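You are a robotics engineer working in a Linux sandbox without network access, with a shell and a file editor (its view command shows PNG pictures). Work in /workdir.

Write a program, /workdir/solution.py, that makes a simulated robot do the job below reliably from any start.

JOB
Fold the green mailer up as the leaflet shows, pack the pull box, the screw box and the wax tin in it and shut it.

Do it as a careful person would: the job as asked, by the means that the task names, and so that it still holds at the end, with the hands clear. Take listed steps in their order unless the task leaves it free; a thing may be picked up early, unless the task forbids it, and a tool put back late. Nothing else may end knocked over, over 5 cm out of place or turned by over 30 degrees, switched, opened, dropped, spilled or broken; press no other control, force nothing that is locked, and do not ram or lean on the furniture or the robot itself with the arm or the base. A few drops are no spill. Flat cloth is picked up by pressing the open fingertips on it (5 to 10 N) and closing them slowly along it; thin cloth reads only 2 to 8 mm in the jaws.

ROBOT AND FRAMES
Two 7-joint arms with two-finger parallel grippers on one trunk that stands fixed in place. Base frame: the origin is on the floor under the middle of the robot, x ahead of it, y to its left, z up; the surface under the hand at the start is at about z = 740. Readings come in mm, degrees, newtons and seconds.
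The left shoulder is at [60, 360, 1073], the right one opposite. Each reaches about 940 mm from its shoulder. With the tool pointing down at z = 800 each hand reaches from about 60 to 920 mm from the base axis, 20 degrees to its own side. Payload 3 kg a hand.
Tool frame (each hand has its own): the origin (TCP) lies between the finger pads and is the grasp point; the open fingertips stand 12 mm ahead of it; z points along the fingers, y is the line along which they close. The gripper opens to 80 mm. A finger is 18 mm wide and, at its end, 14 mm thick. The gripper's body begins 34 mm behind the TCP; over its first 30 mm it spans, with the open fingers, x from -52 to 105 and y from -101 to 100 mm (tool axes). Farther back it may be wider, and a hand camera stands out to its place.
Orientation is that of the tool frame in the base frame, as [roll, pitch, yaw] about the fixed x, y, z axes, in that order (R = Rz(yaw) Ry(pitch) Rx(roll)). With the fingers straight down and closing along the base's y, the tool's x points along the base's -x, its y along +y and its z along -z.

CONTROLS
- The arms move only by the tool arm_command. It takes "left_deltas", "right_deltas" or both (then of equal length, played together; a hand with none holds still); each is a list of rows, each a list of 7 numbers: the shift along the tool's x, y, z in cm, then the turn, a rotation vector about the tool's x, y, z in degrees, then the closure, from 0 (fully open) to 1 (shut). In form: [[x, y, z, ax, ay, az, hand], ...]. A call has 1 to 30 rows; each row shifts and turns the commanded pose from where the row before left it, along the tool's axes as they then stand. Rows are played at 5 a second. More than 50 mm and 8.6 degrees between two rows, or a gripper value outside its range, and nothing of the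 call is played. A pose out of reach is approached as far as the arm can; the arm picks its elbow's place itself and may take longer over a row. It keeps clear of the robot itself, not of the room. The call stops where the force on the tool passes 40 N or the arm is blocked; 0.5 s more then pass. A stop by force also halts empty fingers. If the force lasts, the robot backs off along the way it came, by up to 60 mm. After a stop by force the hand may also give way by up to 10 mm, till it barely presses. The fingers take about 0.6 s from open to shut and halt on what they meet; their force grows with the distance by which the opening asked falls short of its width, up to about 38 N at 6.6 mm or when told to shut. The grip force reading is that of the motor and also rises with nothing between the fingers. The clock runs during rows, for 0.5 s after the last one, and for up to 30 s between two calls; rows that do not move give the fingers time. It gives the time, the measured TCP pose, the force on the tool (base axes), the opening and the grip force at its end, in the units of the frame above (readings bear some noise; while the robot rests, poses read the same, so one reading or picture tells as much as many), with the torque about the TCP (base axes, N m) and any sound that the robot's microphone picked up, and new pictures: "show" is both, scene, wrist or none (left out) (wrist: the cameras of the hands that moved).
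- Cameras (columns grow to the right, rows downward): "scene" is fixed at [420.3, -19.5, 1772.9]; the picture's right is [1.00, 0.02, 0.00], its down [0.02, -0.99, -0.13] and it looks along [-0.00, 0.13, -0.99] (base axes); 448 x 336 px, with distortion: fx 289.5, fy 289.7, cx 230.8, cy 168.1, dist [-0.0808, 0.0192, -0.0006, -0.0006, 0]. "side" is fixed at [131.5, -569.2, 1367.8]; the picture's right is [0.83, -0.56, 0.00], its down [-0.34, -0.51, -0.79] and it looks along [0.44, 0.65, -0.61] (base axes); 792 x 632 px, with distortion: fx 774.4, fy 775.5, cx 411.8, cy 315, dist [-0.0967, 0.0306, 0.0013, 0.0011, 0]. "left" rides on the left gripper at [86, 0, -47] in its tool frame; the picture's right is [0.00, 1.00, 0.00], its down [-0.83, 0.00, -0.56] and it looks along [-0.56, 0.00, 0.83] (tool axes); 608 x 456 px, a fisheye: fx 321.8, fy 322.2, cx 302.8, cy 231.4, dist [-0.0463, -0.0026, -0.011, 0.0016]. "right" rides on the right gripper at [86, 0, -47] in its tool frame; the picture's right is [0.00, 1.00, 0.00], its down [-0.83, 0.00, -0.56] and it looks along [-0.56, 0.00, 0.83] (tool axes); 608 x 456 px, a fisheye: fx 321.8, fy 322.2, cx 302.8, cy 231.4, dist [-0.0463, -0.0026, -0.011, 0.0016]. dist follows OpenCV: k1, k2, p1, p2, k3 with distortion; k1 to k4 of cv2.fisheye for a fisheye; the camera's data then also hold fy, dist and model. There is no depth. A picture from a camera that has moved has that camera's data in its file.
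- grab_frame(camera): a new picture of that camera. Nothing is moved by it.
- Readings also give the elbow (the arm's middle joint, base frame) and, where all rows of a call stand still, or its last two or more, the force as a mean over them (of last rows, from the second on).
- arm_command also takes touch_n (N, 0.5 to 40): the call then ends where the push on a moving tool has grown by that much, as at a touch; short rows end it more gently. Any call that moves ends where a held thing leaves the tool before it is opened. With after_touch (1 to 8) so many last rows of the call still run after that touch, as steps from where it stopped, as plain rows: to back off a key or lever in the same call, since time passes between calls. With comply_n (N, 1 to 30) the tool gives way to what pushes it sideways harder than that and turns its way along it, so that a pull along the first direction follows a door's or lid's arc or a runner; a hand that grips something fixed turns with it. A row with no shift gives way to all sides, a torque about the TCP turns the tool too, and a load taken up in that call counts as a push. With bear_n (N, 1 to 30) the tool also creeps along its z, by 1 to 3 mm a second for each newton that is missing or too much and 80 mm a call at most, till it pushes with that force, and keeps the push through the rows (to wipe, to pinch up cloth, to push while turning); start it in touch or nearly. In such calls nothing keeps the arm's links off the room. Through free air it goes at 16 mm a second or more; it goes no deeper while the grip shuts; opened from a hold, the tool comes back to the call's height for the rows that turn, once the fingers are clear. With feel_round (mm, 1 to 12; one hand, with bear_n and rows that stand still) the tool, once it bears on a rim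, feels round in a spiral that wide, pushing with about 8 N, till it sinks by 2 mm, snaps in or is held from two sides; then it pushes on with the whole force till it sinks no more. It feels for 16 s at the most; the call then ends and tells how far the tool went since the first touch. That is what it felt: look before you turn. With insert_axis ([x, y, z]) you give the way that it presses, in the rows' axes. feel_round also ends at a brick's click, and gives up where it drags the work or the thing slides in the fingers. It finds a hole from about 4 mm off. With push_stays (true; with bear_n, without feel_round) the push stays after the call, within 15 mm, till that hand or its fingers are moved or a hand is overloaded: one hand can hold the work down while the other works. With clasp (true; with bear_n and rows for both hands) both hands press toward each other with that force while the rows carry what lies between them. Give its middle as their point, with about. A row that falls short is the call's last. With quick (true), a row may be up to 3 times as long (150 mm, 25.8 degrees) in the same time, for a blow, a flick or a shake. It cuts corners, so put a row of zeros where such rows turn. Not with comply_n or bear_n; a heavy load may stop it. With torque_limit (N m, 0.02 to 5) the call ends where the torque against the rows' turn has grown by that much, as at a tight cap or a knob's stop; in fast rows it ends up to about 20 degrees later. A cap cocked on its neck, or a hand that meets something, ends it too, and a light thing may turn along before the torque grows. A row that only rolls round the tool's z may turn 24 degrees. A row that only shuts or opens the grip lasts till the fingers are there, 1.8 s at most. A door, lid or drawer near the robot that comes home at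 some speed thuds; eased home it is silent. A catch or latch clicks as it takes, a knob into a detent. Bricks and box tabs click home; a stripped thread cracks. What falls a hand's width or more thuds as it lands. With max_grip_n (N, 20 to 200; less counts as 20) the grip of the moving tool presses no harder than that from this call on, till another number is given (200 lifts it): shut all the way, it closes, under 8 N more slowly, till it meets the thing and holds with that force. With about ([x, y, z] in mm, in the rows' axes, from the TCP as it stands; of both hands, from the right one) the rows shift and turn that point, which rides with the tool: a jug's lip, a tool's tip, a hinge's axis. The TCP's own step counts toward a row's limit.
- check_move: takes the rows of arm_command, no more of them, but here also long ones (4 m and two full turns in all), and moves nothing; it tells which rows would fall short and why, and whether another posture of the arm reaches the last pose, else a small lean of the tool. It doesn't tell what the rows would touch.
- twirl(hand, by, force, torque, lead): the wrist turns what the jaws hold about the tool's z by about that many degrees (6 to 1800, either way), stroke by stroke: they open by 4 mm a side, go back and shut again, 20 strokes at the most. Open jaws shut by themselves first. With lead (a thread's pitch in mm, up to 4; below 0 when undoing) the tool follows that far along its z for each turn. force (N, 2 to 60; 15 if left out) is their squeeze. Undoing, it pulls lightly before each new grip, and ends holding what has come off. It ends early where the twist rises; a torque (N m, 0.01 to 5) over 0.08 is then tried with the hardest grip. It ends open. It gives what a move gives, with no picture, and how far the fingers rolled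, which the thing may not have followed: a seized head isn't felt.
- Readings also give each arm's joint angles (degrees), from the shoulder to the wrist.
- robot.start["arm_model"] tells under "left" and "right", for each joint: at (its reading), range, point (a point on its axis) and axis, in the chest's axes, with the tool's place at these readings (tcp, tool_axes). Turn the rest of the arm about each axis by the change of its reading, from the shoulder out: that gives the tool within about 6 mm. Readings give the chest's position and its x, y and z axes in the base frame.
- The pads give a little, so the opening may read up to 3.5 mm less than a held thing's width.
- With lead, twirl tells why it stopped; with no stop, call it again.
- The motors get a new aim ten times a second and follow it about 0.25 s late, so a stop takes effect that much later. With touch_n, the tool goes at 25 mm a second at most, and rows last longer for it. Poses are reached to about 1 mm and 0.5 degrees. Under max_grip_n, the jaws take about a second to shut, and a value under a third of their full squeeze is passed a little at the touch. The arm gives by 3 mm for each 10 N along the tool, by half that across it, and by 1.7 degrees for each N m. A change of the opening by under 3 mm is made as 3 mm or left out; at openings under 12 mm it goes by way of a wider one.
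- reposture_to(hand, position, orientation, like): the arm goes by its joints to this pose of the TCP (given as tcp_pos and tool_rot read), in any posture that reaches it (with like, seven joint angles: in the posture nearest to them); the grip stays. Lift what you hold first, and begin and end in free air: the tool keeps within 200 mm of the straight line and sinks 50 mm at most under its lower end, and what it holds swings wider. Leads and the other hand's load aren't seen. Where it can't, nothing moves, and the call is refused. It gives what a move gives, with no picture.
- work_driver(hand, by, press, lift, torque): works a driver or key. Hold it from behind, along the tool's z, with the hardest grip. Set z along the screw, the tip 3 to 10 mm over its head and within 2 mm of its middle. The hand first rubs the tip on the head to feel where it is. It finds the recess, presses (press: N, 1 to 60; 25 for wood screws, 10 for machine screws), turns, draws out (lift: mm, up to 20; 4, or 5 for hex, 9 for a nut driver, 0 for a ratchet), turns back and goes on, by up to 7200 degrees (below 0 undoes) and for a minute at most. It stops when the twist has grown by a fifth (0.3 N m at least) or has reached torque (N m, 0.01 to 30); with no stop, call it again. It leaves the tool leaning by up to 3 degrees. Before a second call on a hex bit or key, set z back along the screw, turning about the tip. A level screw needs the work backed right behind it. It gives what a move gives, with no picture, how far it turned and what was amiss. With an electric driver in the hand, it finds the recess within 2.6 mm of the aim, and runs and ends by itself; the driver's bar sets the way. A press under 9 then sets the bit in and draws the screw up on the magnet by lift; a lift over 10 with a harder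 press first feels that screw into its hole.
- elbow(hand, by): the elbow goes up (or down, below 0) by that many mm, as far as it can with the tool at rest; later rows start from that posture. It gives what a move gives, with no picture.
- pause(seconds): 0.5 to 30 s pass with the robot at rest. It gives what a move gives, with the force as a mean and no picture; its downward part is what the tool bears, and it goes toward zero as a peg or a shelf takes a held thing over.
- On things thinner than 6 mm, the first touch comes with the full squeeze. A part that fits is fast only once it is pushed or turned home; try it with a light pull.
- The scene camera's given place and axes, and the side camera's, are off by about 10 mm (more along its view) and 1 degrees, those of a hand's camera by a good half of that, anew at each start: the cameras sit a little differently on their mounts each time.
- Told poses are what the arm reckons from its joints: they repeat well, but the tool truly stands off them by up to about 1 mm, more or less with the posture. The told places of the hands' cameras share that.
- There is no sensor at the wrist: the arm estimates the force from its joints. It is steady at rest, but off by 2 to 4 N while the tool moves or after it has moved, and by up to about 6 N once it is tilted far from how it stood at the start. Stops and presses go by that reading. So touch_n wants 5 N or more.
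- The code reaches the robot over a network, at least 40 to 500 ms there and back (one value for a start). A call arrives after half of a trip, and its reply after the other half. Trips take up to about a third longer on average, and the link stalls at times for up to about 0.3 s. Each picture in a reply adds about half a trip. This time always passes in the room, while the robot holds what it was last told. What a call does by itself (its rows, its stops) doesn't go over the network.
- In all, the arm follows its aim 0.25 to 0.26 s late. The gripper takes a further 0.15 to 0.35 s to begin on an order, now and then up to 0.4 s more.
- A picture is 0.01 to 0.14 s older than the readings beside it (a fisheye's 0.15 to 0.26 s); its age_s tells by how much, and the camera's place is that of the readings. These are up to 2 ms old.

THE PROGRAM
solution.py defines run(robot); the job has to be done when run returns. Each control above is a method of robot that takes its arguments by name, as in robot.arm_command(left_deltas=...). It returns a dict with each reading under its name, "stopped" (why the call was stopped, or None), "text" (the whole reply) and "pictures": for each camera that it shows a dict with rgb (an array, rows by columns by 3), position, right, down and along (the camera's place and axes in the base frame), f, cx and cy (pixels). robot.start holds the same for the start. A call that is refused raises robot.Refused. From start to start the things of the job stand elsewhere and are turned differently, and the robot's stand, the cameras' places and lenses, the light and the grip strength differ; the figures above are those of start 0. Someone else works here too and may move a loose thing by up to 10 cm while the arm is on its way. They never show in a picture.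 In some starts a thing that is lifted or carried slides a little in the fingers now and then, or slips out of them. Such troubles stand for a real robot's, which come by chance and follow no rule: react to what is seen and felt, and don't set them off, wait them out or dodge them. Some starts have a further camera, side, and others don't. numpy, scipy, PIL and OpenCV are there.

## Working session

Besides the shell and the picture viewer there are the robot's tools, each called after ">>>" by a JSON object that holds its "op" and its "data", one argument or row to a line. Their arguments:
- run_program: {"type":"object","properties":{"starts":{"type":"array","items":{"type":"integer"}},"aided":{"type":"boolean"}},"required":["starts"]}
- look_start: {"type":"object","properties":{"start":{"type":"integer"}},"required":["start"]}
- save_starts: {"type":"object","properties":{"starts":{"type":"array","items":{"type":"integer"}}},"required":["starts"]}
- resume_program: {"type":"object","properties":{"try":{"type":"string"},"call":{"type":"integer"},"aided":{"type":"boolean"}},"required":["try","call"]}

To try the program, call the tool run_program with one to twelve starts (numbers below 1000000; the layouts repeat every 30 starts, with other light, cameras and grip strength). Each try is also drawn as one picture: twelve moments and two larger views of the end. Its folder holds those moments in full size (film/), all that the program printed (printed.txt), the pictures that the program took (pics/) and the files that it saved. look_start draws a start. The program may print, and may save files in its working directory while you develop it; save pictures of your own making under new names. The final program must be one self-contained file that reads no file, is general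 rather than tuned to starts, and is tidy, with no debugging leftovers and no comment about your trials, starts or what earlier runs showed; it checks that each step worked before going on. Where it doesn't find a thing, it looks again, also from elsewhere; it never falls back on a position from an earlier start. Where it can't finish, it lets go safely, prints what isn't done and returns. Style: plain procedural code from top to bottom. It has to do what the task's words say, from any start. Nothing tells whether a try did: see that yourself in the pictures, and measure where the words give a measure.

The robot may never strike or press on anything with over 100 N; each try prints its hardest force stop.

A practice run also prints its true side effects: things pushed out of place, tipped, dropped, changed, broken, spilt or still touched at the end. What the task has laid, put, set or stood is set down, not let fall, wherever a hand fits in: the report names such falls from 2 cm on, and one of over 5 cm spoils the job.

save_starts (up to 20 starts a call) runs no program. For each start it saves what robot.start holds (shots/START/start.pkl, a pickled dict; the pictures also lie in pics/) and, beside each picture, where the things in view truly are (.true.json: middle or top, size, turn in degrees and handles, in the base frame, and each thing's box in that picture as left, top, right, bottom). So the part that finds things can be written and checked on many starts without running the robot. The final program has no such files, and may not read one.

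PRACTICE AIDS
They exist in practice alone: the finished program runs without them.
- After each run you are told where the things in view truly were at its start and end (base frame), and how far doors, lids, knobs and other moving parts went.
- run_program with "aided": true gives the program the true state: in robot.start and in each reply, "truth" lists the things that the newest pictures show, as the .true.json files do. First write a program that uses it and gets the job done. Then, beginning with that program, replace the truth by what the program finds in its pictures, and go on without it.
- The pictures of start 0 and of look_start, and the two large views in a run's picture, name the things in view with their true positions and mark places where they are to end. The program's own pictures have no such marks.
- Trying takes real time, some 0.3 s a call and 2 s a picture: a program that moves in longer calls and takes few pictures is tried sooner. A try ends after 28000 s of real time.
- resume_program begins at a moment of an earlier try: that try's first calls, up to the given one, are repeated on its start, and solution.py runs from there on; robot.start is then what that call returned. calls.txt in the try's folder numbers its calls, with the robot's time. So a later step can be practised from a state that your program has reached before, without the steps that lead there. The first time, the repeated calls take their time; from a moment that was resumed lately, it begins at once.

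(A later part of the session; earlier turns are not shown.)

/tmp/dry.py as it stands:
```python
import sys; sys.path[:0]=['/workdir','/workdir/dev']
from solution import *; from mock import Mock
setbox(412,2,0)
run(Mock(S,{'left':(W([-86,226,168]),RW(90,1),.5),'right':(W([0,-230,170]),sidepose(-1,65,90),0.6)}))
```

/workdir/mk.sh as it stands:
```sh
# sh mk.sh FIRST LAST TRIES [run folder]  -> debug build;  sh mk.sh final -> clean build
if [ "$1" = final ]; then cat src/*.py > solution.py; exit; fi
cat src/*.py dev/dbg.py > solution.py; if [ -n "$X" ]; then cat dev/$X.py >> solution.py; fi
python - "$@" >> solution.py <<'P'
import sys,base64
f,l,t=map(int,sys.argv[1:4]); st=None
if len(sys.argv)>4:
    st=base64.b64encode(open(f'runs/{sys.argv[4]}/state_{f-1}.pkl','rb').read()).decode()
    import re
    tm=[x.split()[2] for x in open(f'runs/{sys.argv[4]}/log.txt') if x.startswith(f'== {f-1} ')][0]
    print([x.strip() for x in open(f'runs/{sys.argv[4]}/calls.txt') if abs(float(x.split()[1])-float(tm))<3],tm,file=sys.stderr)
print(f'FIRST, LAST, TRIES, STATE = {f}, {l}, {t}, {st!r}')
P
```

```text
Not done: raise the back wall, raise the front wall, fold the left side, fold the right side, fold the right wing, fold the left wing, fold the flap, pack the pull box, slide it to the back, pack the screw box, pack the wax tin, shut the lid

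start 70: the program ran to its end; ended at 1194 s after 481 calls; force stops 0; side effects: none; picture: runs/073_start70/film.png
truly, at the start (base frame, mm): green mailer middle [401.0, 71.0, 741.0], turned -73.0 degrees; pull box middle [488.0, 305.0, 753.0], turned -92.0 degrees; green mailer inside top [405.0, 72.0, 743.0], turned -73.0 degrees; screw box middle [379.0, -254.0, 748.0], turned -94.0 degrees; wax tin middle [527.0, -278.0, 749.0], turned -89.0 degrees; green mailer right inner wall middle [455.0, -109.0, 741.0], turned to 0.0 degrees (shut 90.0, open 0.0); green mailer right wall top middle [445.0, -78.0, 741.0], turned to 0.0 degrees (shut 90.0, open 0.0); green mailer left lid wing middle [536.0, 219.0, 741.0], turned to 0.0 degrees (shut 90.0, open 0.0); green mailer left back ear middle [450.0, 205.0, 741.0], turned to 0.0 degrees (shut 90.0, open 0.0); green mailer right outer wall middle [436.0, -47.0, 741.0], turned to -0.0 degrees (shut 90.0, open 0.0); green mailer lid middle [564.0, 120.0, 741.0], turned to -0.0 degrees (shut 90.0, open 0.0); green mailer right front ear middle [353.0, -63.0, 741.0], turned to -0.0 degrees (shut 90.0, open 0.0); green mailer right back ear middle [515.0, -15.0, 741.0], turned to 0.0 degrees (shut 90.0, open 0.0); green mailer back wall middle [484.0, 96.0, 741.0], turned to -0.0 degrees (shut 90.0, open 0.0); green mailer left outer wall middle [366.0, 189.0, 741.0], turned to -0.0 degrees (shut 90.0, open 0.0); green mailer tuck flap middle [642.0, 143.0, 741.0], turned to -0.0 degrees (shut 90.0, open 0.0)
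truly, at the end (base frame, mm): green mailer middle [449.0, -2.0, 741.0], turned -89.0 degrees; pull box middle [479.0, -2.0, 756.0], turned 91.0 degrees; green mailer inside top [453.0, -2.0, 743.0], turned -89.0 degrees; screw box middle [435.0, 26.0, 751.0], turned -90.0 degrees; wax tin middle [426.0, -33.0, 752.0], turned -117.0 degrees; green mailer right wall top middle [450.0, -92.0, 800.0], turned to 92.5 degrees (shut 90.0, open 0.0); green mailer left wall top middle [448.0, 88.0, 800.0], turned to 91.9 degrees (shut 90.0, open 0.0); green mailer right outer wall middle [450.0, -96.0, 771.0], turned to 89.5 degrees (shut 90.0, open 0.0); green mailer left outer wall middle [448.0, 91.0, 771.0], turned to 89.5 degrees (shut 90.0, open 0.0); green mailer right lid wing middle [451.0, -84.0, 776.0], turned to 90.0 degrees (shut 90.0, open 0.0); green mailer right front ear middle [418.0, -93.0, 770.0], turned to 89.5 degrees (shut 90.0, open 0.0); green mailer right inner wall middle [450.0, -89.0, 771.0], turned to 86.8 degrees (shut 90.0, open 0.0); green mailer right back ear middle [481.0, -92.0, 769.0], turned to 89.5 degrees (shut 90.0, open 0.0); green mailer left lid wing middle [448.0, 80.0, 777.0], turned to 89.0 degrees (shut 90.0, open 0.0); green mailer left back ear middle [479.0, 88.0, 769.0], turned to 89.5 degrees (shut 90.0, open 0.0); green mailer left inner wall middle [448.0, 84.0, 771.0], turned to 87.4 degrees (shut 90.0, open 0.0)
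truly, parts that move: green mailer right inner wall turns from 90 (shut) to 0 (open) degrees: 0 at the start, -1.4 to 102 on the way, 86.8 at the end; green mailer right wall top turns from 90 (shut) to 0 (open) degrees: 0 at the start, -1.4 to 98.1 on the way, 92.5 at the end; green mailer left lid wing turns from 90 (shut) to 0 (open) degrees: 0 at the start, 0 to 147.8 on the way, 89 at the end; green mailer left back ear turns from 90 (shut) to 0 (open) degrees: 0 at the start, 0 to 135.9 on the way, 89.5 at the end; green mailer right outer wall turns from 90 (shut) to 0 (open) degrees: -0 at the start, -2.3 to 90.4 on the way, 89.5 at the end; green mailer lid turns from 90 (shut) to 0 (open) degrees: -0 at the start, -108 to 91.4 on the way, 91.4 at the end; green mailer right front ear turns from 90 (shut) to 0 (open) degrees: -0 at the start, -43.6 to 144.5 on the way, 89.5 at the end; green mailer right back ear turns from 90 (shut) to 0 (open) degrees: 0 at the start, -0.8 to 147.2 on the way, 89.5 at the end
The mailer is folded, packed and shut.

start 71: the program ran to its end; ended at 1070 s after 468 calls; force stops 0; side effects: none; picture: runs/073_start71/film.png
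truly, at the start (base frame, mm): green mailer middle [469.0, -113.0, 741.0], turned -105.0 degrees; pull box middle [550.0, 231.0, 753.0], turned -53.0 degrees; green mailer inside top [473.0, -114.0, 743.0], turned -105.0 degrees; screw box middle [434.0, -423.0, 748.0], turned -94.0 degrees; wax tin middle [542.0, -395.0, 749.0], turned -104.0 degrees; green mailer right inner wall middle [422.0, -295.0, 741.0], turned to 0.0 degrees (shut 90.0, open 0.0); green mailer left front ear middle [416.0, 19.0, 741.0], turned to -0.0 degrees (shut 90.0, open 0.0); green mailer right wall top middle [430.0, -264.0, 741.0], turned to 0.0 degrees (shut 90.0, open 0.0); green mailer right back ear middle [522.0, -246.0, 741.0], turned to 0.0 degrees (shut 90.0, open 0.0); green mailer left outer wall middle [500.0, 6.0, 741.0], turned to -0.0 degrees (shut 90.0, open 0.0); green mailer left wall top middle [509.0, 37.0, 741.0], turned to 0.0 degrees (shut 90.0, open 0.0); green mailer right lid wing middle [609.0, -257.0, 741.0], turned to 0.0 degrees (shut 90.0, open 0.0); green mailer left inner wall middle [517.0, 69.0, 741.0], turned to 0.0 degrees (shut 90.0, open 0.0); green mailer right outer wall middle [438.0, -232.0, 741.0], turned to -0.0 degrees (shut 90.0, open 0.0); green mailer front wall middle [386.0, -92.0, 741.0], turned to 0.0 degrees (shut 90.0, open 0.0); green mailer left back ear middle [580.0, -24.0, 741.0], turned to 0.0 degrees (shut 90.0, open 0.0)
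truly, at the end (base frame, mm): green mailer middle [449.0, -1.0, 741.0], turned -89.0 degrees; pull box middle [479.0, -1.0, 756.0], turned -90.0 degrees; green mailer inside top [453.0, -1.0, 743.0], turned -89.0 degrees; screw box middle [437.0, 27.0, 751.0], turned -90.0 degrees; wax tin middle [429.0, -32.0, 752.0], turned -133.0 degrees; green mailer right wall top middle [450.0, -91.0, 800.0], turned to 93.4 degrees (shut 90.0, open 0.0); green mailer left wall top middle [448.0, 89.0, 800.0], turned to 92.9 degrees (shut 90.0, open 0.0); green mailer right outer wall middle [451.0, -95.0, 771.0], turned to 89.5 degrees (shut 90.0, open 0.0); green mailer left outer wall middle [448.0, 92.0, 771.0], turned to 89.5 degrees (shut 90.0, open 0.0); green mailer right front ear middle [419.0, -92.0, 770.0], turned to 89.5 degrees (shut 90.0, open 0.0); green mailer right lid wing middle [451.0, -83.0, 776.0], turned to 89.8 degrees (shut 90.0, open 0.0); green mailer right inner wall middle [450.0, -88.0, 771.0], turned to 85.9 degrees (shut 90.0, open 0.0); green mailer right back ear middle [481.0, -91.0, 769.0], turned to 89.5 degrees (shut 90.0, open 0.0); green mailer left lid wing middle [448.0, 81.0, 777.0], turned to 89.0 degrees (shut 90.0, open 0.0); green mailer left back ear middle [479.0, 89.0, 769.0], turned to 89.5 degrees (shut 90.0, open 0.0); green mailer left inner wall middle [448.0, 85.0, 771.0], turned to 86.4 degrees (shut 90.0, open 0.0)
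truly, parts that move: green mailer right inner wall turns from 90 (shut) to 0 (open) degrees: 0 at the start, -0.7 to 101.2 on the way, 85.9 at the end; green mailer left front ear turns from 90 (shut) to 0 (open) degrees: -0 at the start, -44.9 to 145 on the way, 89.5 at the end; green mailer right wall top turns from 90 (shut) to 0 (open) degrees: 0 at the start, -0.6 to 98.2 on the way, 93.4 at the end; green mailer right back ear turns from 90 (shut) to 0 (open) degrees: 0 at the start, -0.5 to 147.3 on the way, 89.5 at the end; green mailer left outer wall turns from 90 (shut) to 0 (open) degrees: -0 at the start, -0.1 to 90.5 on the way, 89.5 at the end; green mailer left wall top turns from 90 (shut) to 0 (open) degrees: 0 at the start, 0 to 99 on the way, 92.9 at the end; green mailer right lid wing turns from 90 (shut) to 0 (open) degrees: 0 at the start, 0 to 150.7 on the way, 89.8 at the end; green mailer left inner wall turns from 90 (shut) to 0 (open) degrees: 0 at the start, 0 to 108.9 on the way, 86.4 at the end
The mailer is folded, packed and shut.

start 72: the program ran to its end; ended at 1257 s after 506 calls; force stops 1, the hardest at 40 N; side effects: none; picture: runs/073_start72/film.png
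truly, at the start (base frame, mm): green mailer middle [399.0, 92.0, 741.0], turned -86.0 degrees; pull box middle [524.0, 343.0, 753.0], turned -174.0 degrees; green mailer inside top [403.0, 92.0, 743.0], turned -86.0 degrees; screw box middle [439.0, -258.0, 748.0], turned -104.0 degrees; wax tin middle [547.0, -245.0, 749.0], turned -64.0 degrees; green mailer left back ear middle [476.0, 212.0, 741.0], turned to 0.0 degrees (shut 90.0, open 0.0); green mailer left lid wing middle [563.0, 207.0, 741.0], turned to 0.0 degrees (shut 90.0, open 0.0); green mailer left outer wall middle [391.0, 215.0, 741.0], turned to -0.0 degrees (shut 90.0, open 0.0); green mailer left wall top middle [389.0, 247.0, 741.0], turned to 0.0 degrees (shut 90.0, open 0.0); green mailer left inner wall middle [386.0, 280.0, 741.0], turned to 0.0 degrees (shut 90.0, open 0.0); green mailer back wall middle [485.0, 98.0, 741.0], turned to -0.0 degrees (shut 90.0, open 0.0); green mailer lid middle [569.0, 103.0, 741.0], turned to -0.0 degrees (shut 90.0, open 0.0); green mailer left front ear middle [307.0, 201.0, 741.0], turned to -0.0 degrees (shut 90.0, open 0.0); green mailer tuck flap middle [649.0, 108.0, 741.0], turned to -0.0 degrees (shut 90.0, open 0.0); green mailer front wall middle [313.0, 86.0, 741.0], turned to 0.0 degrees (shut 90.0, open 0.0); green mailer right lid wing middle [576.0, 0.0, 741.0], turned to 0.0 degrees (shut 90.0, open 0.0)
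truly, at the end (base frame, mm): green mailer middle [449.0, -2.0, 741.0], turned -90.0 degrees; pull box middle [479.0, -4.0, 756.0], turned 90.0 degrees; green mailer inside top [453.0, -2.0, 743.0], turned -90.0 degrees; screw box middle [436.0, 25.0, 751.0], turned -90.0 degrees; wax tin middle [428.0, -34.0, 752.0], turned -93.0 degrees; green mailer right wall top middle [449.0, -92.0, 800.0], turned to 92.9 degrees (shut 90.0, open 0.0); green mailer left wall top middle [448.0, 88.0, 800.0], turned to 90.5 degrees (shut 90.0, open 0.0); green mailer right outer wall middle [449.0, -96.0, 771.0], turned to 89.5 degrees (shut 90.0, open 0.0); green mailer left outer wall middle [448.0, 92.0, 771.0], turned to 89.5 degrees (shut 90.0, open 0.0); green mailer right lid wing middle [450.0, -84.0, 776.0], turned to 89.0 degrees (shut 90.0, open 0.0); green mailer right inner wall middle [449.0, -88.0, 771.0], turned to 86.4 degrees (shut 90.0, open 0.0); green mailer right front ear middle [417.0, -92.0, 770.0], turned to 89.5 degrees (shut 90.0, open 0.0); green mailer right back ear middle [480.0, -92.0, 769.0], turned to 89.5 degrees (shut 90.0, open 0.0); green mailer left lid wing middle [449.0, 80.0, 777.0], turned to 89.0 degrees (shut 90.0, open 0.0); green mailer left inner wall middle [448.0, 84.0, 771.0], turned to 88.8 degrees (shut 90.0, open 0.0); green mailer left back ear middle [479.0, 88.0, 769.0], turned to 89.5 degrees (shut 90.0, open 0.0)
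truly, parts that move: green mailer left back ear turns from 90 (shut) to 0 (open) degrees: 0 at the start, 0 to 135 on the way, 89.5 at the end; green mailer left lid wing turns from 90 (shut) to 0 (open) degrees: 0 at the start, 0 to 147.7 on the way, 89 at the end; green mailer left outer wall turns from 90 (shut) to 0 (open) degrees: -0 at the start, -0.3 to 90.5 on the way, 89.5 at the end; green mailer left wall top turns from 90 (shut) to 0 (open) degrees: 0 at the start, -0.9 to 98.2 on the way, 90.5 at the end; green mailer left inner wall turns from 90 (shut) to 0 (open) degrees: 0 at the start, -0.8 to 109.2 on the way, 88.8 at the end; green mailer back wall turns from 90 (shut) to 0 (open) degrees: -0 at the start, -0 to 137.8 on the way, 91.1 at the end; green mailer lid turns from 90 (shut) to 0 (open) degrees: -0 at the start, -108.4 to 91.3 on the way, 91.3 at the end; green mailer left front ear turns from 90 (shut) to 0 (open) degrees: -0 at the start, -44.3 to 145.8 on the way, 89.5 at the end
Could not raise the back wall: stopped in row 3 (left hand): the force on the tool passed its limit at 40 N (the readings are from after the stop); the commanded pose is now the measured one
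The mailer is folded, packed and shut.

start 73: the program ran to its end; ended at 1128 s after 483 calls; force stops 0; side effects: none; picture: runs/073_start73/film.png
truly, at the start (base frame, mm): green mailer middle [383.0, -53.0, 741.0], turned -120.0 degrees; pull box middle [515.0, 230.0, 753.0], turned 38.0 degrees; green mailer inside top [387.0, -55.0, 743.0], turned -120.0 degrees; screw box middle [454.0, -373.0, 748.0], turned -109.0 degrees; wax tin middle [529.0, -337.0, 749.0], turned -79.0 degrees; green mailer left inner wall middle [477.0, 110.0, 741.0], turned to 0.0 degrees (shut 90.0, open 0.0); green mailer left wall top middle [461.0, 82.0, 741.0], turned to 0.0 degrees (shut 90.0, open 0.0); green mailer left back ear middle [514.0, 5.0, 741.0], turned to 0.0 degrees (shut 90.0, open 0.0); green mailer left outer wall middle [445.0, 54.0, 741.0], turned to -0.0 degrees (shut 90.0, open 0.0); green mailer right lid wing middle [480.0, -228.0, 741.0], turned to 0.0 degrees (shut 90.0, open 0.0); green mailer left lid wing middle [584.0, -48.0, 741.0], turned to 0.0 degrees (shut 90.0, open 0.0); green mailer right back ear middle [400.0, -194.0, 741.0], turned to 0.0 degrees (shut 90.0, open 0.0); green mailer left front ear middle [367.0, 89.0, 741.0], turned to -0.0 degrees (shut 90.0, open 0.0); green mailer tuck flap middle [601.0, -178.0, 741.0], turned to -0.0 degrees (shut 90.0, open 0.0); green mailer lid middle [531.0, -138.0, 741.0], turned to -0.0 degrees (shut 90.0, open 0.0); green mailer back wall middle [458.0, -96.0, 741.0], turned to -0.0 degrees (shut 90.0, open 0.0)
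truly, at the end (base frame, mm): green mailer middle [449.0, -1.0, 741.0], turned -89.0 degrees; pull box middle [479.0, -1.0, 756.0], turned -90.0 degrees; green mailer inside top [453.0, -1.0, 743.0], turned -89.0 degrees; screw box middle [437.0, 27.0, 751.0], turned -89.0 degrees; wax tin middle [431.0, -32.0, 752.0], turned -108.0 degrees; green mailer right wall top middle [451.0, -91.0, 800.0], turned to 92.6 degrees (shut 90.0, open 0.0); green mailer left wall top middle [448.0, 89.0, 800.0], turned to 90.8 degrees (shut 90.0, open 0.0); green mailer right outer wall middle [451.0, -95.0, 771.0], turned to 89.5 degrees (shut 90.0, open 0.0); green mailer left outer wall middle [448.0, 92.0, 771.0], turned to 89.5 degrees (shut 90.0, open 0.0); green mailer right lid wing middle [451.0, -84.0, 776.0], turned to 89.0 degrees (shut 90.0, open 0.0); green mailer right front ear middle [419.0, -92.0, 770.0], turned to 89.5 degrees (shut 90.0, open 0.0); green mailer right inner wall middle [451.0, -88.0, 771.0], turned to 86.7 degrees (shut 90.0, open 0.0); green mailer right back ear middle [482.0, -91.0, 769.0], turned to 89.5 degrees (shut 90.0, open 0.0); green mailer left lid wing middle [449.0, 81.0, 777.0], turned to 89.0 degrees (shut 90.0, open 0.0); green mailer left inner wall middle [448.0, 85.0, 771.0], turned to 88.5 degrees (shut 90.0, open 0.0); green mailer left back ear middle [479.0, 89.0, 769.0], turned to 89.5 degrees (shut 90.0, open 0.0)
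truly, parts that move: green mailer left inner wall turns from 90 (shut) to 0 (open) degrees: 0 at the start, -0.5 to 109.1 on the way, 88.5 at the end; green mailer left wall top turns from 90 (shut) to 0 (open) degrees: 0 at the start, -0.3 to 97.9 on the way, 90.8 at the end; green mailer left back ear turns from 90 (shut) to 0 (open) degrees: 0 at the start, 0 to 135.9 on the way, 89.5 at the end; green mailer left outer wall turns from 90 (shut) to 0 (open) degrees: -0 at the start, -0.1 to 90.5 on the way, 89.5 at the end; green mailer right lid wing turns from 90 (shut) to 0 (open) degrees: 0 at the start, 0 to 148.5 on the way, 89 at the end; green mailer left lid wing turns from 90 (shut) to 0 (open) degrees: 0 at the start, 0 to 148 on the way, 89 at the end; green mailer right back ear turns from 90 (shut) to 0 (open) degrees: 0 at the start, -0.5 to 148 on the way, 89.5 at the end; green mailer left front ear turns from 90 (shut) to 0 (open) degrees: -0 at the start, -43.6 to 144.4 on the way, 89.5 at the end
The mailer is folded, packed and shut.

start 74: the program ran to its end; ended at 1474 s after 650 calls; force stops 0; side effects: none; picture: runs/073_start74/film.png
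truly, at the start (base frame, mm): green mailer middle [614.0, -21.0, 741.0], turned -53.0 degrees; pull box middle [714.0, 363.0, 753.0], turned -85.0 degrees; green mailer inside top [617.0, -19.0, 743.0], turned -53.0 degrees; screw box middle [625.0, -254.0, 748.0], turned -103.0 degrees; wax tin middle [740.0, -304.0, 749.0], turned -94.0 degrees; green mailer left lid wing middle [688.0, 164.0, 741.0], turned to 0.0 degrees (shut 90.0, open 0.0); green mailer left back ear middle [612.0, 121.0, 741.0], turned to 0.0 degrees (shut 90.0, open 0.0); green mailer left inner wall middle [500.0, 129.0, 741.0], turned to 0.0 degrees (shut 90.0, open 0.0); green mailer left wall top middle [520.0, 103.0, 741.0], turned to 0.0 degrees (shut 90.0, open 0.0); green mailer left outer wall middle [540.0, 77.0, 741.0], turned to -0.0 degrees (shut 90.0, open 0.0); green mailer lid middle [750.0, 81.0, 741.0], turned to -0.0 degrees (shut 90.0, open 0.0); green mailer back wall middle [683.0, 30.0, 741.0], turned to -0.0 degrees (shut 90.0, open 0.0); green mailer tuck flap middle [814.0, 130.0, 741.0], turned to -0.0 degrees (shut 90.0, open 0.0); green mailer left front ear middle [477.0, 19.0, 741.0], turned to -0.0 degrees (shut 90.0, open 0.0); green mailer right front ear middle [615.0, -164.0, 741.0], turned to -0.0 degrees (shut 90.0, open 0.0); green mailer right inner wall middle [727.0, -172.0, 741.0], turned to 0.0 degrees (shut 90.0, open 0.0)
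truly, at the end (base frame, mm): green mailer middle [492.0, -1.0, 741.0], turned -90.0 degrees; pull box middle [522.0, 1.0, 756.0], turned -90.0 degrees; green mailer inside top [496.0, -1.0, 743.0], turned -90.0 degrees; screw box middle [480.0, 25.0, 751.0], turned -90.0 degrees; wax tin middle [473.0, -30.0, 752.0], turned -124.0 degrees; green mailer right wall top middle [491.0, -91.0, 800.0], turned to 92.9 degrees (shut 90.0, open 0.0); green mailer left wall top middle [492.0, 89.0, 801.0], turned to 88.8 degrees (shut 90.0, open 0.0); green mailer right outer wall middle [491.0, -95.0, 771.0], turned to 89.5 degrees (shut 90.0, open 0.0); green mailer left outer wall middle [492.0, 92.0, 771.0], turned to 89.5 degrees (shut 90.0, open 0.0); green mailer right lid wing middle [492.0, -84.0, 777.0], turned to 89.0 degrees (shut 90.0, open 0.0); green mailer right back ear middle [522.0, -91.0, 769.0], turned to 89.5 degrees (shut 90.0, open 0.0); green mailer right inner wall middle [491.0, -88.0, 771.0], turned to 86.4 degrees (shut 90.0, open 0.0); green mailer left lid wing middle [492.0, 81.0, 777.0], turned to 89.0 degrees (shut 90.0, open 0.0); green mailer left inner wall middle [492.0, 85.0, 772.0], turned to 90.5 degrees (shut 90.0, open 0.0); green mailer right front ear middle [459.0, -91.0, 770.0], turned to 89.5 degrees (shut 90.0, open 0.0); green mailer left back ear middle [523.0, 89.0, 769.0], turned to 89.5 degrees (shut 90.0, open 0.0)
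truly, parts that move: green mailer left lid wing turns from 90 (shut) to 0 (open) degrees: 0 at the start, 0 to 146.3 on the way, 89 at the end; green mailer left back ear turns from 90 (shut) to 0 (open) degrees: 0 at the start, 0 to 136.5 on the way, 89.5 at the end; green mailer left inner wall turns from 90 (shut) to 0 (open) degrees: 0 at the start, 0 to 105.7 on the way, 90.5 at the end; green mailer left wall top turns from 90 (shut) to 0 (open) degrees: 0 at the start, 0 to 98.1 on the way, 88.8 at the end; green mailer left outer wall turns from 90 (shut) to 0 (open) degrees: -0 at the start, -0.7 to 90.4 on the way, 89.5 at the end; green mailer lid turns from 90 (shut) to 0 (open) degrees: -0 at the start, -108.4 to 91.1 on the way, 91.1 at the end; green mailer back wall turns from 90 (shut) to 0 (open) degrees: -0 at the start, -0 to 137.7 on the way, 91.1 at the end; green mailer tuck flap turns from 90 (shut) to 0 (open) degrees: -0 at the start, -0.6 to 109 on the way, 88.5 at the end
Could not pack the pull box: stopped in row 7 (left hand): the held thing left the tool; the commanded pose is now the measured one
Could not pack the pull box: stopped in row 4 (left hand): the held thing left the tool; the commanded pose is now the measured one
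Could not pack the wax tin: the wax tin is not seen inside
Could not pack the wax tin: the wax tin is nowhere to be seen
The mailer is folded, packed and shut.

start 75: the program ran to its end; ended at 1287 s after 482 calls; force stops 0; side effects: none; picture: runs/073_start75/film.png
truly, at the start (base frame, mm): green mailer middle [433.0, 64.0, 741.0], turned 179.0 degrees; pull box middle [490.0, 308.0, 753.0], turned -169.0 degrees; green mailer inside top [433.0, 60.0, 743.0], turned 179.0 degrees; screw box middle [407.0, -323.0, 748.0], turned -111.0 degrees; wax tin middle [493.0, -275.0, 749.0], turned -98.0 degrees; green mailer left front ear middle [549.0, 146.0, 741.0], turned to -0.0 degrees (shut 90.0, open 0.0); green mailer left outer wall middle [556.0, 61.0, 741.0], turned to -0.0 degrees (shut 90.0, open 0.0); green mailer left wall top middle [588.0, 60.0, 741.0], turned to 0.0 degrees (shut 90.0, open 0.0); green mailer left inner wall middle [621.0, 60.0, 741.0], turned to 0.0 degrees (shut 90.0, open 0.0); green mailer front wall middle [435.0, 150.0, 741.0], turned to 0.0 degrees (shut 90.0, open 0.0); green mailer left back ear middle [546.0, -23.0, 741.0], turned to 0.0 degrees (shut 90.0, open 0.0); mailer leaflet middle [837.0, 50.0, 873.0], turned -86.0 degrees; green mailer right front ear middle [320.0, 151.0, 741.0], turned to -0.0 degrees (shut 90.0, open 0.0); green mailer back wall middle [431.0, -22.0, 741.0], turned to -0.0 degrees (shut 90.0, open 0.0); green mailer right outer wall middle [310.0, 67.0, 741.0], turned to -0.0 degrees (shut 90.0, open 0.0); green mailer tuck flap middle [427.0, -187.0, 741.0], turned to -0.0 degrees (shut 90.0, open 0.0)
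truly, at the end (base frame, mm): green mailer middle [448.0, -3.0, 741.0], turned -89.0 degrees; pull box middle [478.0, -4.0, 756.0], turned 90.0 degrees; green mailer inside top [452.0, -2.0, 743.0], turned -89.0 degrees; screw box middle [434.0, 23.0, 751.0], turned -91.0 degrees; wax tin middle [428.0, -34.0, 752.0], turned -127.0 degrees; green mailer right wall top middle [449.0, -93.0, 800.0], turned to 92.8 degrees (shut 90.0, open 0.0); green mailer left wall top middle [447.0, 88.0, 800.0], turned to 92.4 degrees (shut 90.0, open 0.0); green mailer right outer wall middle [449.0, -96.0, 771.0], turned to 89.5 degrees (shut 90.0, open 0.0); green mailer left outer wall middle [447.0, 91.0, 771.0], turned to 89.5 degrees (shut 90.0, open 0.0); green mailer right lid wing middle [450.0, -85.0, 776.0], turned to 89.0 degrees (shut 90.0, open 0.0); green mailer right inner wall middle [449.0, -89.0, 771.0], turned to 86.5 degrees (shut 90.0, open 0.0); green mailer right front ear middle [417.0, -93.0, 770.0], turned to 89.5 degrees (shut 90.0, open 0.0); green mailer right back ear middle [480.0, -92.0, 769.0], turned to 89.5 degrees (shut 90.0, open 0.0); green mailer left lid wing middle [448.0, 80.0, 777.0], turned to 89.3 degrees (shut 90.0, open 0.0); green mailer left back ear middle [478.0, 88.0, 769.0], turned to 89.5 degrees (shut 90.0, open 0.0); green mailer left inner wall middle [447.0, 84.0, 771.0], turned to 86.9 degrees (shut 90.0, open 0.0)
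truly, parts that move: green mailer left front ear turns from 90 (shut) to 0 (open) degrees: -0 at the start, -48.6 to 145.4 on the way, 89.5 at the end; green mailer left outer wall turns from 90 (shut) to 0 (open) degrees: -0 at the start, -0 to 90.5 on the way, 89.5 at the end; green mailer left wall top turns from 90 (shut) to 0 (open) degrees: 0 at the start, -0.6 to 98.9 on the way, 92.4 at the end; green mailer left inner wall turns from 90 (shut) to 0 (open) degrees: 0 at the start, -0.7 to 98.1 on the way, 86.9 at the end; green mailer front wall turns from 90 (shut) to 0 (open) degrees: 0 at the start, -6.9 to 151.9 on the way, 89.4 at the end; green mailer left back ear turns from 90 (shut) to 0 (open) degrees: 0 at the start, 0 to 136 on the way, 89.5 at the end; green mailer right front ear turns from 90 (shut) to 0 (open) degrees: -0 at the start, -48.6 to 146.1 on the way, 89.5 at the end; green mailer back wall turns from 90 (shut) to 0 (open) degrees: -0 at the start, -0 to 137.4 on the way, 91 at the end
The mailer is folded, packed and shut.

start 79: the program ran to its end; ended at 1209 s after 483 calls; force stops 0; side effects: none; picture: runs/073_start79/film.png
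truly, at the start (base frame, mm): green mailer middle [399.0, 36.0, 741.0], turned -62.0 degrees; pull box middle [549.0, 331.0, 753.0], turned -115.0 degrees; green mailer inside top [402.0, 38.0, 743.0], turned -62.0 degrees; screw box middle [492.0, -219.0, 748.0], turned -74.0 degrees; wax tin middle [578.0, -242.0, 749.0], turned -76.0 degrees; green mailer right inner wall middle [488.0, -129.0, 741.0], turned to 0.0 degrees (shut 90.0, open 0.0); green mailer right wall top middle [472.0, -101.0, 741.0], turned to 0.0 degrees (shut 90.0, open 0.0); green mailer left lid wing middle [500.0, 209.0, 741.0], turned to 0.0 degrees (shut 90.0, open 0.0); green mailer right outer wall middle [457.0, -72.0, 741.0], turned to -0.0 degrees (shut 90.0, open 0.0); green mailer left back ear middle [419.0, 178.0, 741.0], turned to 0.0 degrees (shut 90.0, open 0.0); green mailer lid middle [549.0, 117.0, 741.0], turned to -0.0 degrees (shut 90.0, open 0.0); green mailer right front ear middle [378.0, -105.0, 741.0], turned to -0.0 degrees (shut 90.0, open 0.0); green mailer tuck flap middle [620.0, 155.0, 741.0], turned to -0.0 degrees (shut 90.0, open 0.0); green mailer right back ear middle [528.0, -25.0, 741.0], turned to 0.0 degrees (shut 90.0, open 0.0); green mailer back wall middle [474.0, 77.0, 741.0], turned to -0.0 degrees (shut 90.0, open 0.0); green mailer left outer wall middle [340.0, 145.0, 741.0], turned to -0.0 degrees (shut 90.0, open 0.0)
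truly, at the end (base frame, mm): green mailer middle [448.0, -2.0, 741.0], turned -90.0 degrees; pull box middle [477.0, -1.0, 756.0], turned 90.0 degrees; green mailer inside top [452.0, -2.0, 743.0], turned -90.0 degrees; screw box middle [434.0, 25.0, 751.0], turned -91.0 degrees; wax tin middle [427.0, -33.0, 752.0], turned -105.0 degrees; green mailer right wall top middle [448.0, -92.0, 800.0], turned to 92.9 degrees (shut 90.0, open 0.0); green mailer left wall top middle [447.0, 89.0, 800.0], turned to 92.0 degrees (shut 90.0, open 0.0); green mailer right outer wall middle [448.0, -95.0, 771.0], turned to 89.5 degrees (shut 90.0, open 0.0); green mailer left outer wall middle [447.0, 92.0, 771.0], turned to 89.5 degrees (shut 90.0, open 0.0); green mailer right lid wing middle [449.0, -84.0, 776.0], turned to 89.0 degrees (shut 90.0, open 0.0); green mailer right inner wall middle [448.0, -88.0, 771.0], turned to 86.4 degrees (shut 90.0, open 0.0); green mailer right front ear middle [416.0, -92.0, 770.0], turned to 89.5 degrees (shut 90.0, open 0.0); green mailer right back ear middle [479.0, -92.0, 769.0], turned to 89.5 degrees (shut 90.0, open 0.0); green mailer left lid wing middle [448.0, 81.0, 777.0], turned to 89.0 degrees (shut 90.0, open 0.0); green mailer left inner wall middle [447.0, 85.0, 771.0], turned to 87.4 degrees (shut 90.0, open 0.0); green mailer left back ear middle [478.0, 89.0, 769.0], turned to 89.5 degrees (shut 90.0, open 0.0)
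truly, parts that move: green mailer right inner wall turns from 90 (shut) to 0 (open) degrees: 0 at the start, -0.7 to 109 on the way, 86.4 at the end; green mailer right wall top turns from 90 (shut) to 0 (open) degrees: 0 at the start, -0.9 to 98.1 on the way, 92.9 at the end; green mailer left lid wing turns from 90 (shut) to 0 (open) degrees: 0 at the start, 0 to 147.4 on the way, 89 at the end; green mailer right outer wall turns from 90 (shut) to 0 (open) degrees: -0 at the start, -2.3 to 90.4 on the way, 89.5 at the end; green mailer left back ear turns from 90 (shut) to 0 (open) degrees: 0 at the start, 0 to 136.3 on the way, 89.5 at the end; green mailer lid turns from 90 (shut) to 0 (open) degrees: -0 at the start, -108.6 to 91.4 on the way, 91.4 at the end; green mailer right front ear turns from 90 (shut) to 0 (open) degrees: -0 at the start, -43.9 to 143.6 on the way, 89.5 at the end; green mailer tuck flap turns from 90 (shut) to 0 (open) degrees: -0 at the start, -0 to 109.1 on the way, 88.2 at the end
The mailer is folded, packed and shut.
```

```bash
cd /workdir; ls runs/073_start63 runs/073_start63/film; for s in 63 69 68 72; do echo == $s; grep -n -i -B6 -A3 "stop\|force" runs/073_start$s/calls.txt | head -40; done; head -5 runs/073_start63/calls.txt; cat dev/dbg.py
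```

```text
runs/073_start63:
calls.txt
film
film.png
pics
printed.txt
solution.py

runs/073_start63/film:
00_0s.png
01_16s.png
02_42s.png
03_64s.png
04_82s.png
05_104s.png
06_125s.png
07_161s.png
08_198s.png
09_239s.png
10_306s.png
11_348s.png
== 63
== 69
== 68
== 72
1 1.6 s arm_command
2 4.5 s reposture_to
3 5.5 s arm_command
4 8.3 s reposture_to
5 9.2 s arm_command


# ======== debug layer
import pickle, time
import builtins
def print(*a):
    with open('log.txt', 'a') as f: builtins.print(*a, file=f)
np.set_printoptions(precision=1, suppress=True, linewidth=200)
TN = {'front': 'front wall', 'back': 'back wall', 'lid': 'lid', 'flap': 'tuck flap', 'left wing': 'left lid wing', 'right wing': 'right lid wing'}
def short(n): return ''.join(w[0] for w in n.split()).upper() if ' ' in n else n
D = {'T': {}, 'n': 0, 'save': True}
def _truth(r):
    if r.get('truth'): D['T'] = {t['name'].replace('green mailer ', ''): t for t in r['truth']}
def tstr():
    T = D['T']; m = T.get('green mailer')
    return (f"({m['centre'][0]:.0f},{m['centre'][1]:.0f},{m['centre'][2]:.0f},{wrap(m['yaw'] + 90):.0f},t{m['tilt']}) " if m else '') + ' '.join(
        f"{short(n)}={T[TN.get(n, n)]['now']:.0f}" for n in PANELS if TN.get(n, n) in T and abs(T[TN.get(n, n)]['now']) > 1.5)
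def mstr(m): return f"({m['x']:.1f},{m['y']:.1f},{m['yaw']:.1f}) " + ' '.join(f"{short(n)}={m[n]:.0f}" for n in S['loose'])
_note = note
def note(r):
    _note(r); _truth(r)
    odd = [l for l in r['text'].split('\n') if not l.startswith(('left_', 'right_', 'time_s', 'chest', 'truth', 'left joints', 'right joints', 'stops so far')) and l.strip()]
    if odd: print('  TEXT', r['time_s'], ' '.join(odd)[:340], *((r['left_joint angles'], r['right_joint angles'], r['left_tcp_pos'], r['right_tcp_pos'], r['right_tool_rot']) if 'reach' in r['text'] else ()))
    if D.get('trace'):
        import inspect
        f = [x for x in inspect.stack()[1:] if x.function not in ('play', 'go', 'go_both', 'shift', 'grip', 'rest', 'swing', 'ready', 'rise', 'stand_by', 'photograph')][0]
        open('joints.txt', 'a').write(f"{r['time_s']} {f.function}:{f.lineno} {list(r['left_joint angles'])} {list(r['right_joint angles'])}\n")
        print(f"  {r['time_s']:.0f} {f.function}:{f.lineno}", *(f"{h[0]}({','.join(f'{c:.1f}' for c in mailer_frame()[1].T @ (measured(h)[0] - mailer_frame()[0]))}) w{r[h + '_width']} F{np.linalg.norm(r[h + '_force']):.0f}" for h in HANDS if measured(h)[0][2] < 985), tstr()) if min(measured(h)[0][2] for h in HANDS) < 985 else None
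def photograph(*hands):
    rest(0.5); out = []
    for h in hands:
        r = S['robot'].grab_frame(camera=h); T0 = D['T']; _truth(r); D['T'] = {**T0, **D['T']}
        out.append(make_view(h, r['pictures'][h]))
        if D['save']: pickle.dump(dict(hand=h, pic=r['pictures'][h], truth=D['T'], model=dict(S['model']), loose=list(S['loose'])), open(f"v{D['n']:03d}.pkl", 'wb'))
        D['n'] += 1
    return out
_refine = refine
def refine(views, model, spread, *a, **k):
    m, q = _refine(views, model, spread, *a, **k)
    print(f"  fit v{D['n'] - 1} q={q:.2f}", mstr(m), '|', tstr())
    if ('left', 0) in spread: print('  mount', *(np.round([m[h, i] for i in range(6)], 2).tolist() for h in HANDS))
    return m, q
_match, _spot = match, spot
def match(*a):
    r = _match(*a)
    if a[5] == 1: D['sc'].append(round(float(r[0]), 2))
    return r
def spot(views, name, *a, **k):
    D['sc'] = []; r = _spot(views, name, *a, **k); t = D['T'].get(name)
    print(f"  spot v{D['n'] - 1}", name, r, D['sc'], '|', t and (t['centre'], t['yaw'], t['tilt']))
    return r
_mark = mark_contents
def mark_contents(view):
    m = _mark(view); cv2.imwrite(f"m{D['n'] - 1:03d}.png", np.uint8(m) * 255); o, T = mailer_frame()
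    print('  contents', m.sum(), {n: (T.T @ (np.array(D['T'][n]['centre']) - o)).round().tolist() for n in THINGS if n in D['T']})
    return m
_play = play
def play(paths, *a, **k):
    want = {h: next((w[0] for w in reversed(p) if w[0] is not None), S['aim'][h][0]) for h, p in paths.items()}
    _play(paths, *a, **k)
    for h in paths:
        d = np.linalg.norm(measured(h)[0] - want[h]); F = np.linalg.norm(S['reading'][h + '_force'])
        if d > 3 + 0.35 * F: print(f"  TEXT astray {S['reading']['time_s']} {h} {d:.1f} F{F:.0f}")
def keep(tag):
    st = {k: v for k, v in S.items() if k not in ('robot', 'reading', 'views')}
    pickle.dump(st, open(f"state_{tag}.pkl", 'wb')); print('==', tag, S['reading']['time_s'])
_clip = np.clip
D['trace'] = True
def run(robot):
    import traceback
    begin(robot); D['robot'] = robot
    if STATE:
        import base64; aim0 = S['aim']; S.update(pickle.loads(base64.b64decode(STATE))); D['n'] = 100
    for number, (title, step, arguments) in enumerate(STEPS):
        if not FIRST <= number <= LAST: continue
        for attempt in range(8 if TRIES > 1 and step in (clear_space, pack) else TRIES):
            S['attempt'] = attempt
            try:
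                step(*arguments); keep(number)
                if number == 0: print({k: S[k] for k in ('work', 'flat', 'crease', 'stand')})
                break
            except (Setback, robot.Refused) as problem:
                print(f'Could not {title}: {problem}', [f'{x.name}:{x.lineno}' for x in traceback.extract_tb(problem.__traceback__)]); builtins.print(f'Could not {title}: {problem}')
                if TRIES > 1: withdraw()
        else: return
    builtins.print('ok')
```

View /workdir/runs/073_start63/film.png

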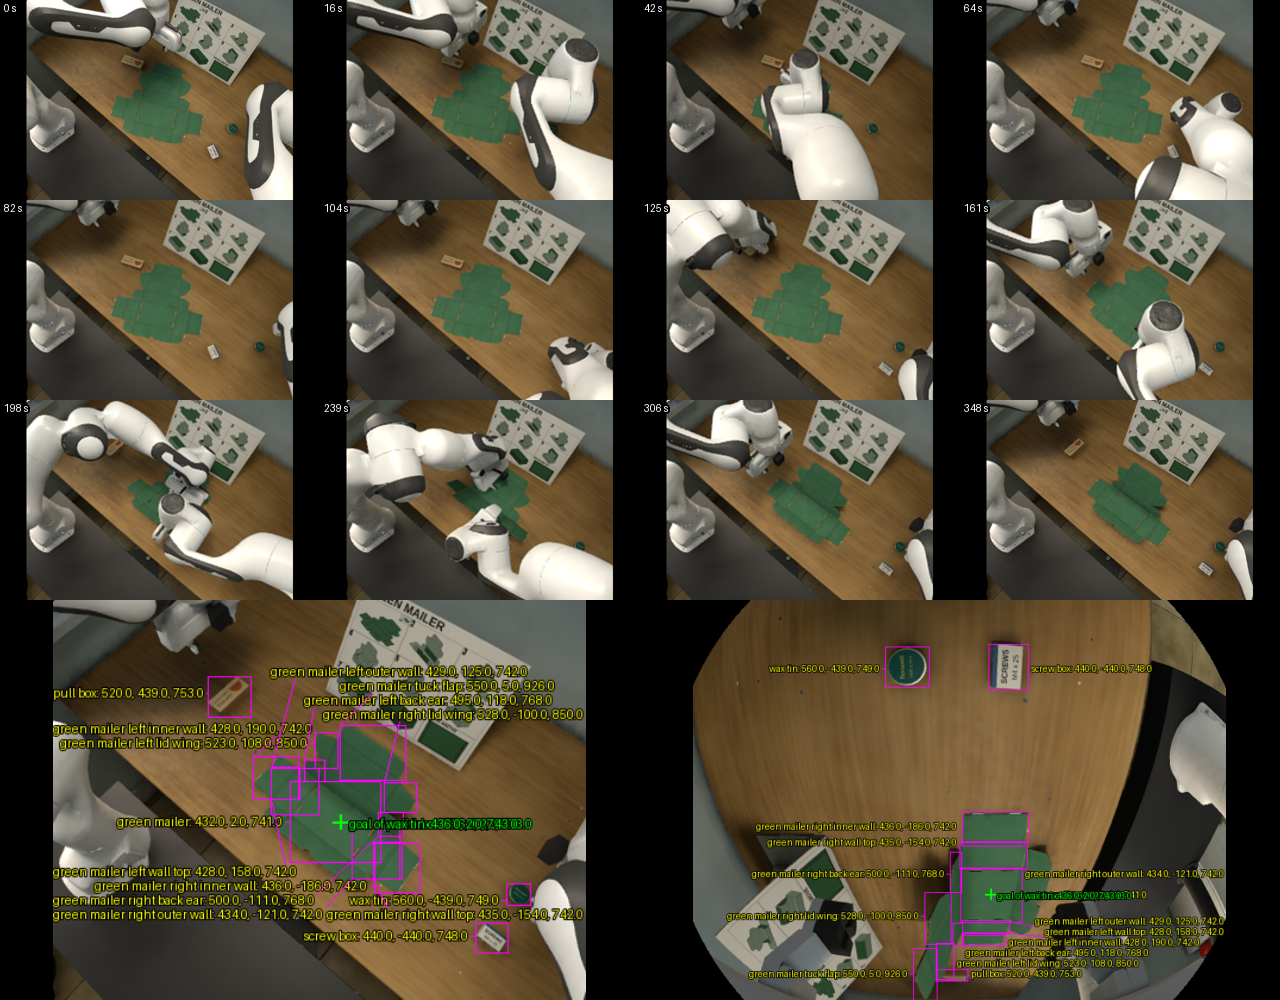

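```bash
cd /workdir; sed -n '95,150p' runs/073_start63/calls.txt | tr '\n' ';'; echo; cat dev/dry.py; cat dev/jl.py; ls dev; sh mk.sh 0 4 3
```

```text
95 156.7 s reposture_to;96 158.4 s arm_command;97 160.7 s arm_command;98 162.0 s reposture_to;99 163.9 s arm_command;100 165.0 s pause;101 165.2 s grab_frame;102 165.4 s grab_frame;103 168.8 s reposture_to;104 174.6 s reposture_to;105 175.9 s arm_command;106 178.6 s arm_command;107 182.7 s arm_command;108 185.1 s arm_command;109 188.0 s arm_command;110 190.2 s arm_command;111 191.5 s arm_command;112 198.1 s arm_command;113 201.6 s arm_command;114 207.3 s pause;115 212.5 s arm_command;116 219.2 s arm_command;117 220.7 s arm_command;118 221.6 s arm_command;119 222.9 s arm_command;120 224.9 s arm_command;121 227.6 s arm_command;122 228.7 s arm_command;123 229.6 s arm_command;124 232.5 s reposture_to;125 233.9 s arm_command;126 236.6 s arm_command;127 238.8 s arm_command;128 241.5 s arm_command;129 243.3 s arm_command;130 247.4 s arm_command;131 248.6 s arm_command;132 249.4 s arm_command;133 250.6 s arm_command;134 251.6 s arm_command;135 252.5 s arm_command;136 253.4 s arm_command;137 254.2 s arm_command;138 274.9 s pause;139 279.0 s arm_command;140 280.2 s arm_command;141 283.3 s arm_command;142 285.0 s pause;143 287.0 s arm_command;144 288.6 s arm_command;145 289.9 s arm_command;146 291.6 s arm_command;147 293.6 s arm_command;148 300.8 s reposture_to;149 302.5 s arm_command;150 305.9 s reposture_to;
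"""Kinematic dry run of the clean program with clearance checks: python dev/dry.py work flat crease stand"""
import sys,glob; sys.path.insert(0,'/workdir/dev'); import geo, numpy as np, inspect
from scipy.spatial.transform import Rotation as Rot
G={}; exec(compile(''.join(open(f).read() for f in sorted(glob.glob('/workdir/src/*.py'))),'sol','exec'),G); S=G['S']
work,flat,crease,stand=map(float,sys.argv[1:5]); first,last=map(int,sys.argv[5:7])
N={'front':'FW','back':'BW','lid':'LID','flap':'TF'}
for h,k in(('left','L'),('right','R')):
    for a,b in(('front ear','fe'),('back ear','be'),('wing','wg'),('outer wall','ow'),('wall top','wt'),('inner wall','iw')): N[f'{h} {a}']=k+b
LIM=35
def arm(h,p,R):
    sh=np.array([60,360*G['SIDE'][h],1073.]); F=p-207*R[:,2]; E=sh+[0,0,300]
    for _ in range(5):
        n=E-F; n-=R[:,2]*(n@R[:,2]); W=F+88*n/np.linalg.norm(n); a=W-sh; d=min(np.linalg.norm(a),715); a/=np.linalg.norm(a)
        u=np.array([0,0,1.])-a*a[2]; u/=np.linalg.norm(u); x=(d*d+327**2-393**2)/2/d; E=sh+a*x+u*np.sqrt(max(327**2-x*x,0))
    return np.linspace(W,E,25)
class Mock:
    class Refused(Exception): pass
    def __init__(s):
        s.P={h:[np.array([450.,170*v,1020]),G['downward'](90*v),0.] for h,v in G['SIDE'].items()}; s.t=0; s.start=s.reply()
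    def reply(s):
        r={'time_s':round(s.t,1),'stopped':None,'text':''}
        for h,(p,R,g) in s.P.items(): r.update({h+'_tcp_pos':p.copy(),h+'_tool_rot':Rot.from_matrix(R).as_euler('xyz',degrees=True),h+'_width':80*(1-g),h+'_force':[0,0,0]})
        return r
    def pause(s,seconds): s.t+=seconds; return s.reply()
    def check(s,hands,worst,i):
        o,B=G['mailer_frame']()
        out=geo.clear({h:(B.T@(p-o),B.T@R,80*(1-g)) for h,(p,R,g) in s.P.items()},{N[k]:S['model'][k] for k in N},5,tuple(N.values())+('base',))
        for h in hands:
            p,R,g=s.P[h]; d=np.linalg.norm(p-207*R[:,2]-[60,360*G['SIDE'][h],1073])
            if d<310: out[h[0]+'.near']=d-310
            if d>750: out[h[0]+'.far']=750-d
            for n,A in geo.hand(p,R,80*(1-g)).items():
                Q=geo.pts(A[2],A[3])@A[0].T+A[1]; Q=Q[(Q[:,2]<1015)&(abs(Q[:,1])<330)]
                if len(Q):
                    d=(stand+.35*(Q[:,2]-740)-Q[:,0]).min()
                    if d<15: out[f'{h[0]}.{n}/easel']=d
        A={h:arm(h,*s.P[h][:2]) for h in s.P}
        for h,oh in (('left','right'),('right','left')):
            p,R,g=s.P[oh]
            if np.linalg.norm(A[h][:,None]-p,axis=-1).min()>350: continue
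            Q=np.vstack([geo.pts(B[2],B[3])[::3]@B[0].T+B[1] for n,B in geo.hand(p,R,80*(1-g)).items()])
            d=np.linalg.norm(A[h][:,None]-Q,axis=-1).min()-65
            if d<LIM: out[f'{h[0]}.forearm><hand']=d
        d=np.linalg.norm(A['left'][:,None]-A['right'],axis=-1).min()-130
        if d<LIM: out['forearms']=d
        out={k:v for k,v in out.items() if not ('tip' in k and 'table' in k)}
        for k,v in out.items():
            if v<worst.get(k,(99,0))[0]: worst[k]=(v,i)
    def show(s,worst):
        f=[x for x in inspect.stack()[2:] if x.function not in('play','go','go_both','shift','grip','rest','swing','ready','rise','stand_by')][0]
        if worst: print(f.function,f.lineno,' '.join(f'{k}={v:.0f}@{i}' for k,(v,i) in sorted(worst.items(),key=lambda kv:kv[1])[:5]))
    def reposture_to(s,hand,position,orientation,like):
        p0,R0,g=s.P[hand]; R=Rot.from_euler('xyz',orientation,degrees=True).as_matrix(); rv=Rot.from_matrix(R0.T@R).as_rotvec(); w={}
        for i in range(1,7):
            s.P[hand]=[p0+(np.array(position)-p0)*i/6,R0@Rot.from_rotvec(rv*i/6).as_matrix(),g]; s.check([hand],w,f's{i}')
        s.t+=2.5; s.show(w); return s.reply()
    def arm_command(s,**kw):
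        rows={h:kw[h+'_deltas'] for h in s.P if h+'_deltas' in kw}; w={}; s.t+=.7; n=len(next(iter(rows.values())))
        for i in range(n):
            for h in rows:
                d=rows[h][i]; p,R,g=s.P[h]; assert np.linalg.norm(d[:3])<5 and np.linalg.norm(d[3:6])<8.6 and 0<=d[6]<=1
                s.P[h]=[p+R@np.array(d[:3])*10,R@Rot.from_rotvec(np.radians(d[3:6])).as_matrix(),d[6]]
            s.t+=.2
            if i%2 or i==n-1: s.check(rows,w,i)
        s.show(w); return s.reply()
r=Mock(); G['begin'](r); S.update(work=work,flat=flat,crease=crease,stand=stand); S['model'].update(x=flat)
S['things']={'pull box':np.array([500,440,0.]),'screw box':np.array([460,-440,90.]),'wax tin':np.array([580,-440,0.])}
G.update(photograph=lambda *h:[1],fit=lambda v:True,holds_card=lambda *a:True,holds=lambda *a:True,mark_contents=lambda v:np.zeros((167,109),bool),require=lambda *a:None,spot=lambda v,n,*a,**k:S['things'][n])
real=r.check
for i,(t,f,a) in enumerate(G['STEPS']):
    if 3<=i<=last:
        r.check=real if i>=first else (lambda *a:None)
        f(*a); print('==',t,round(r.t))
"""python dev/jl.py RUNFOLDER [all regex]: joints near their ends or the wrist near straight"""
import sys,re; sys.path.insert(0,'/workdir/dev'); from ik import *
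RG=np.array(AM['right']['range']); last={}; seen=None
for l in open(f'runs/{sys.argv[1]}/joints.txt'):
    m=re.match(r'(\S+) (\S+) (\[.*?\]) (\[.*?\])',l); 
    for h,q in (('left',eval(m[3])),('right',eval(m[4]))):
        q=np.array(q)
        if h in last and np.abs(q-last[h]).max()<1.5: continue
        last[h]=q; mg=np.minimum(q-RG[:,0],RG[:,1]-q)
        if (len(sys.argv)>2 and re.search(sys.argv[2],m[2])) or (len(sys.argv)==2 and (mg.min()<10 or q[5]<8)):
            print(m[1],m[2],h[0],q.round().astype(int).tolist(),'sw',round(swivel(h,q)))
a.py
b.py
c.py
cam.py
crop.py
dbg.py
dry.py
ed.py
f.py
g.py
geo.py
h.py
i.py
ik.py
jl.py
last_dbg.py
lg.sh
lib.py
lib0.py
m.py
m2.py
m3.py
m4.py
mock.py
sum.sh
vp.py
x1.py
x2.py
x3.py
x4.py
xx.sh
```

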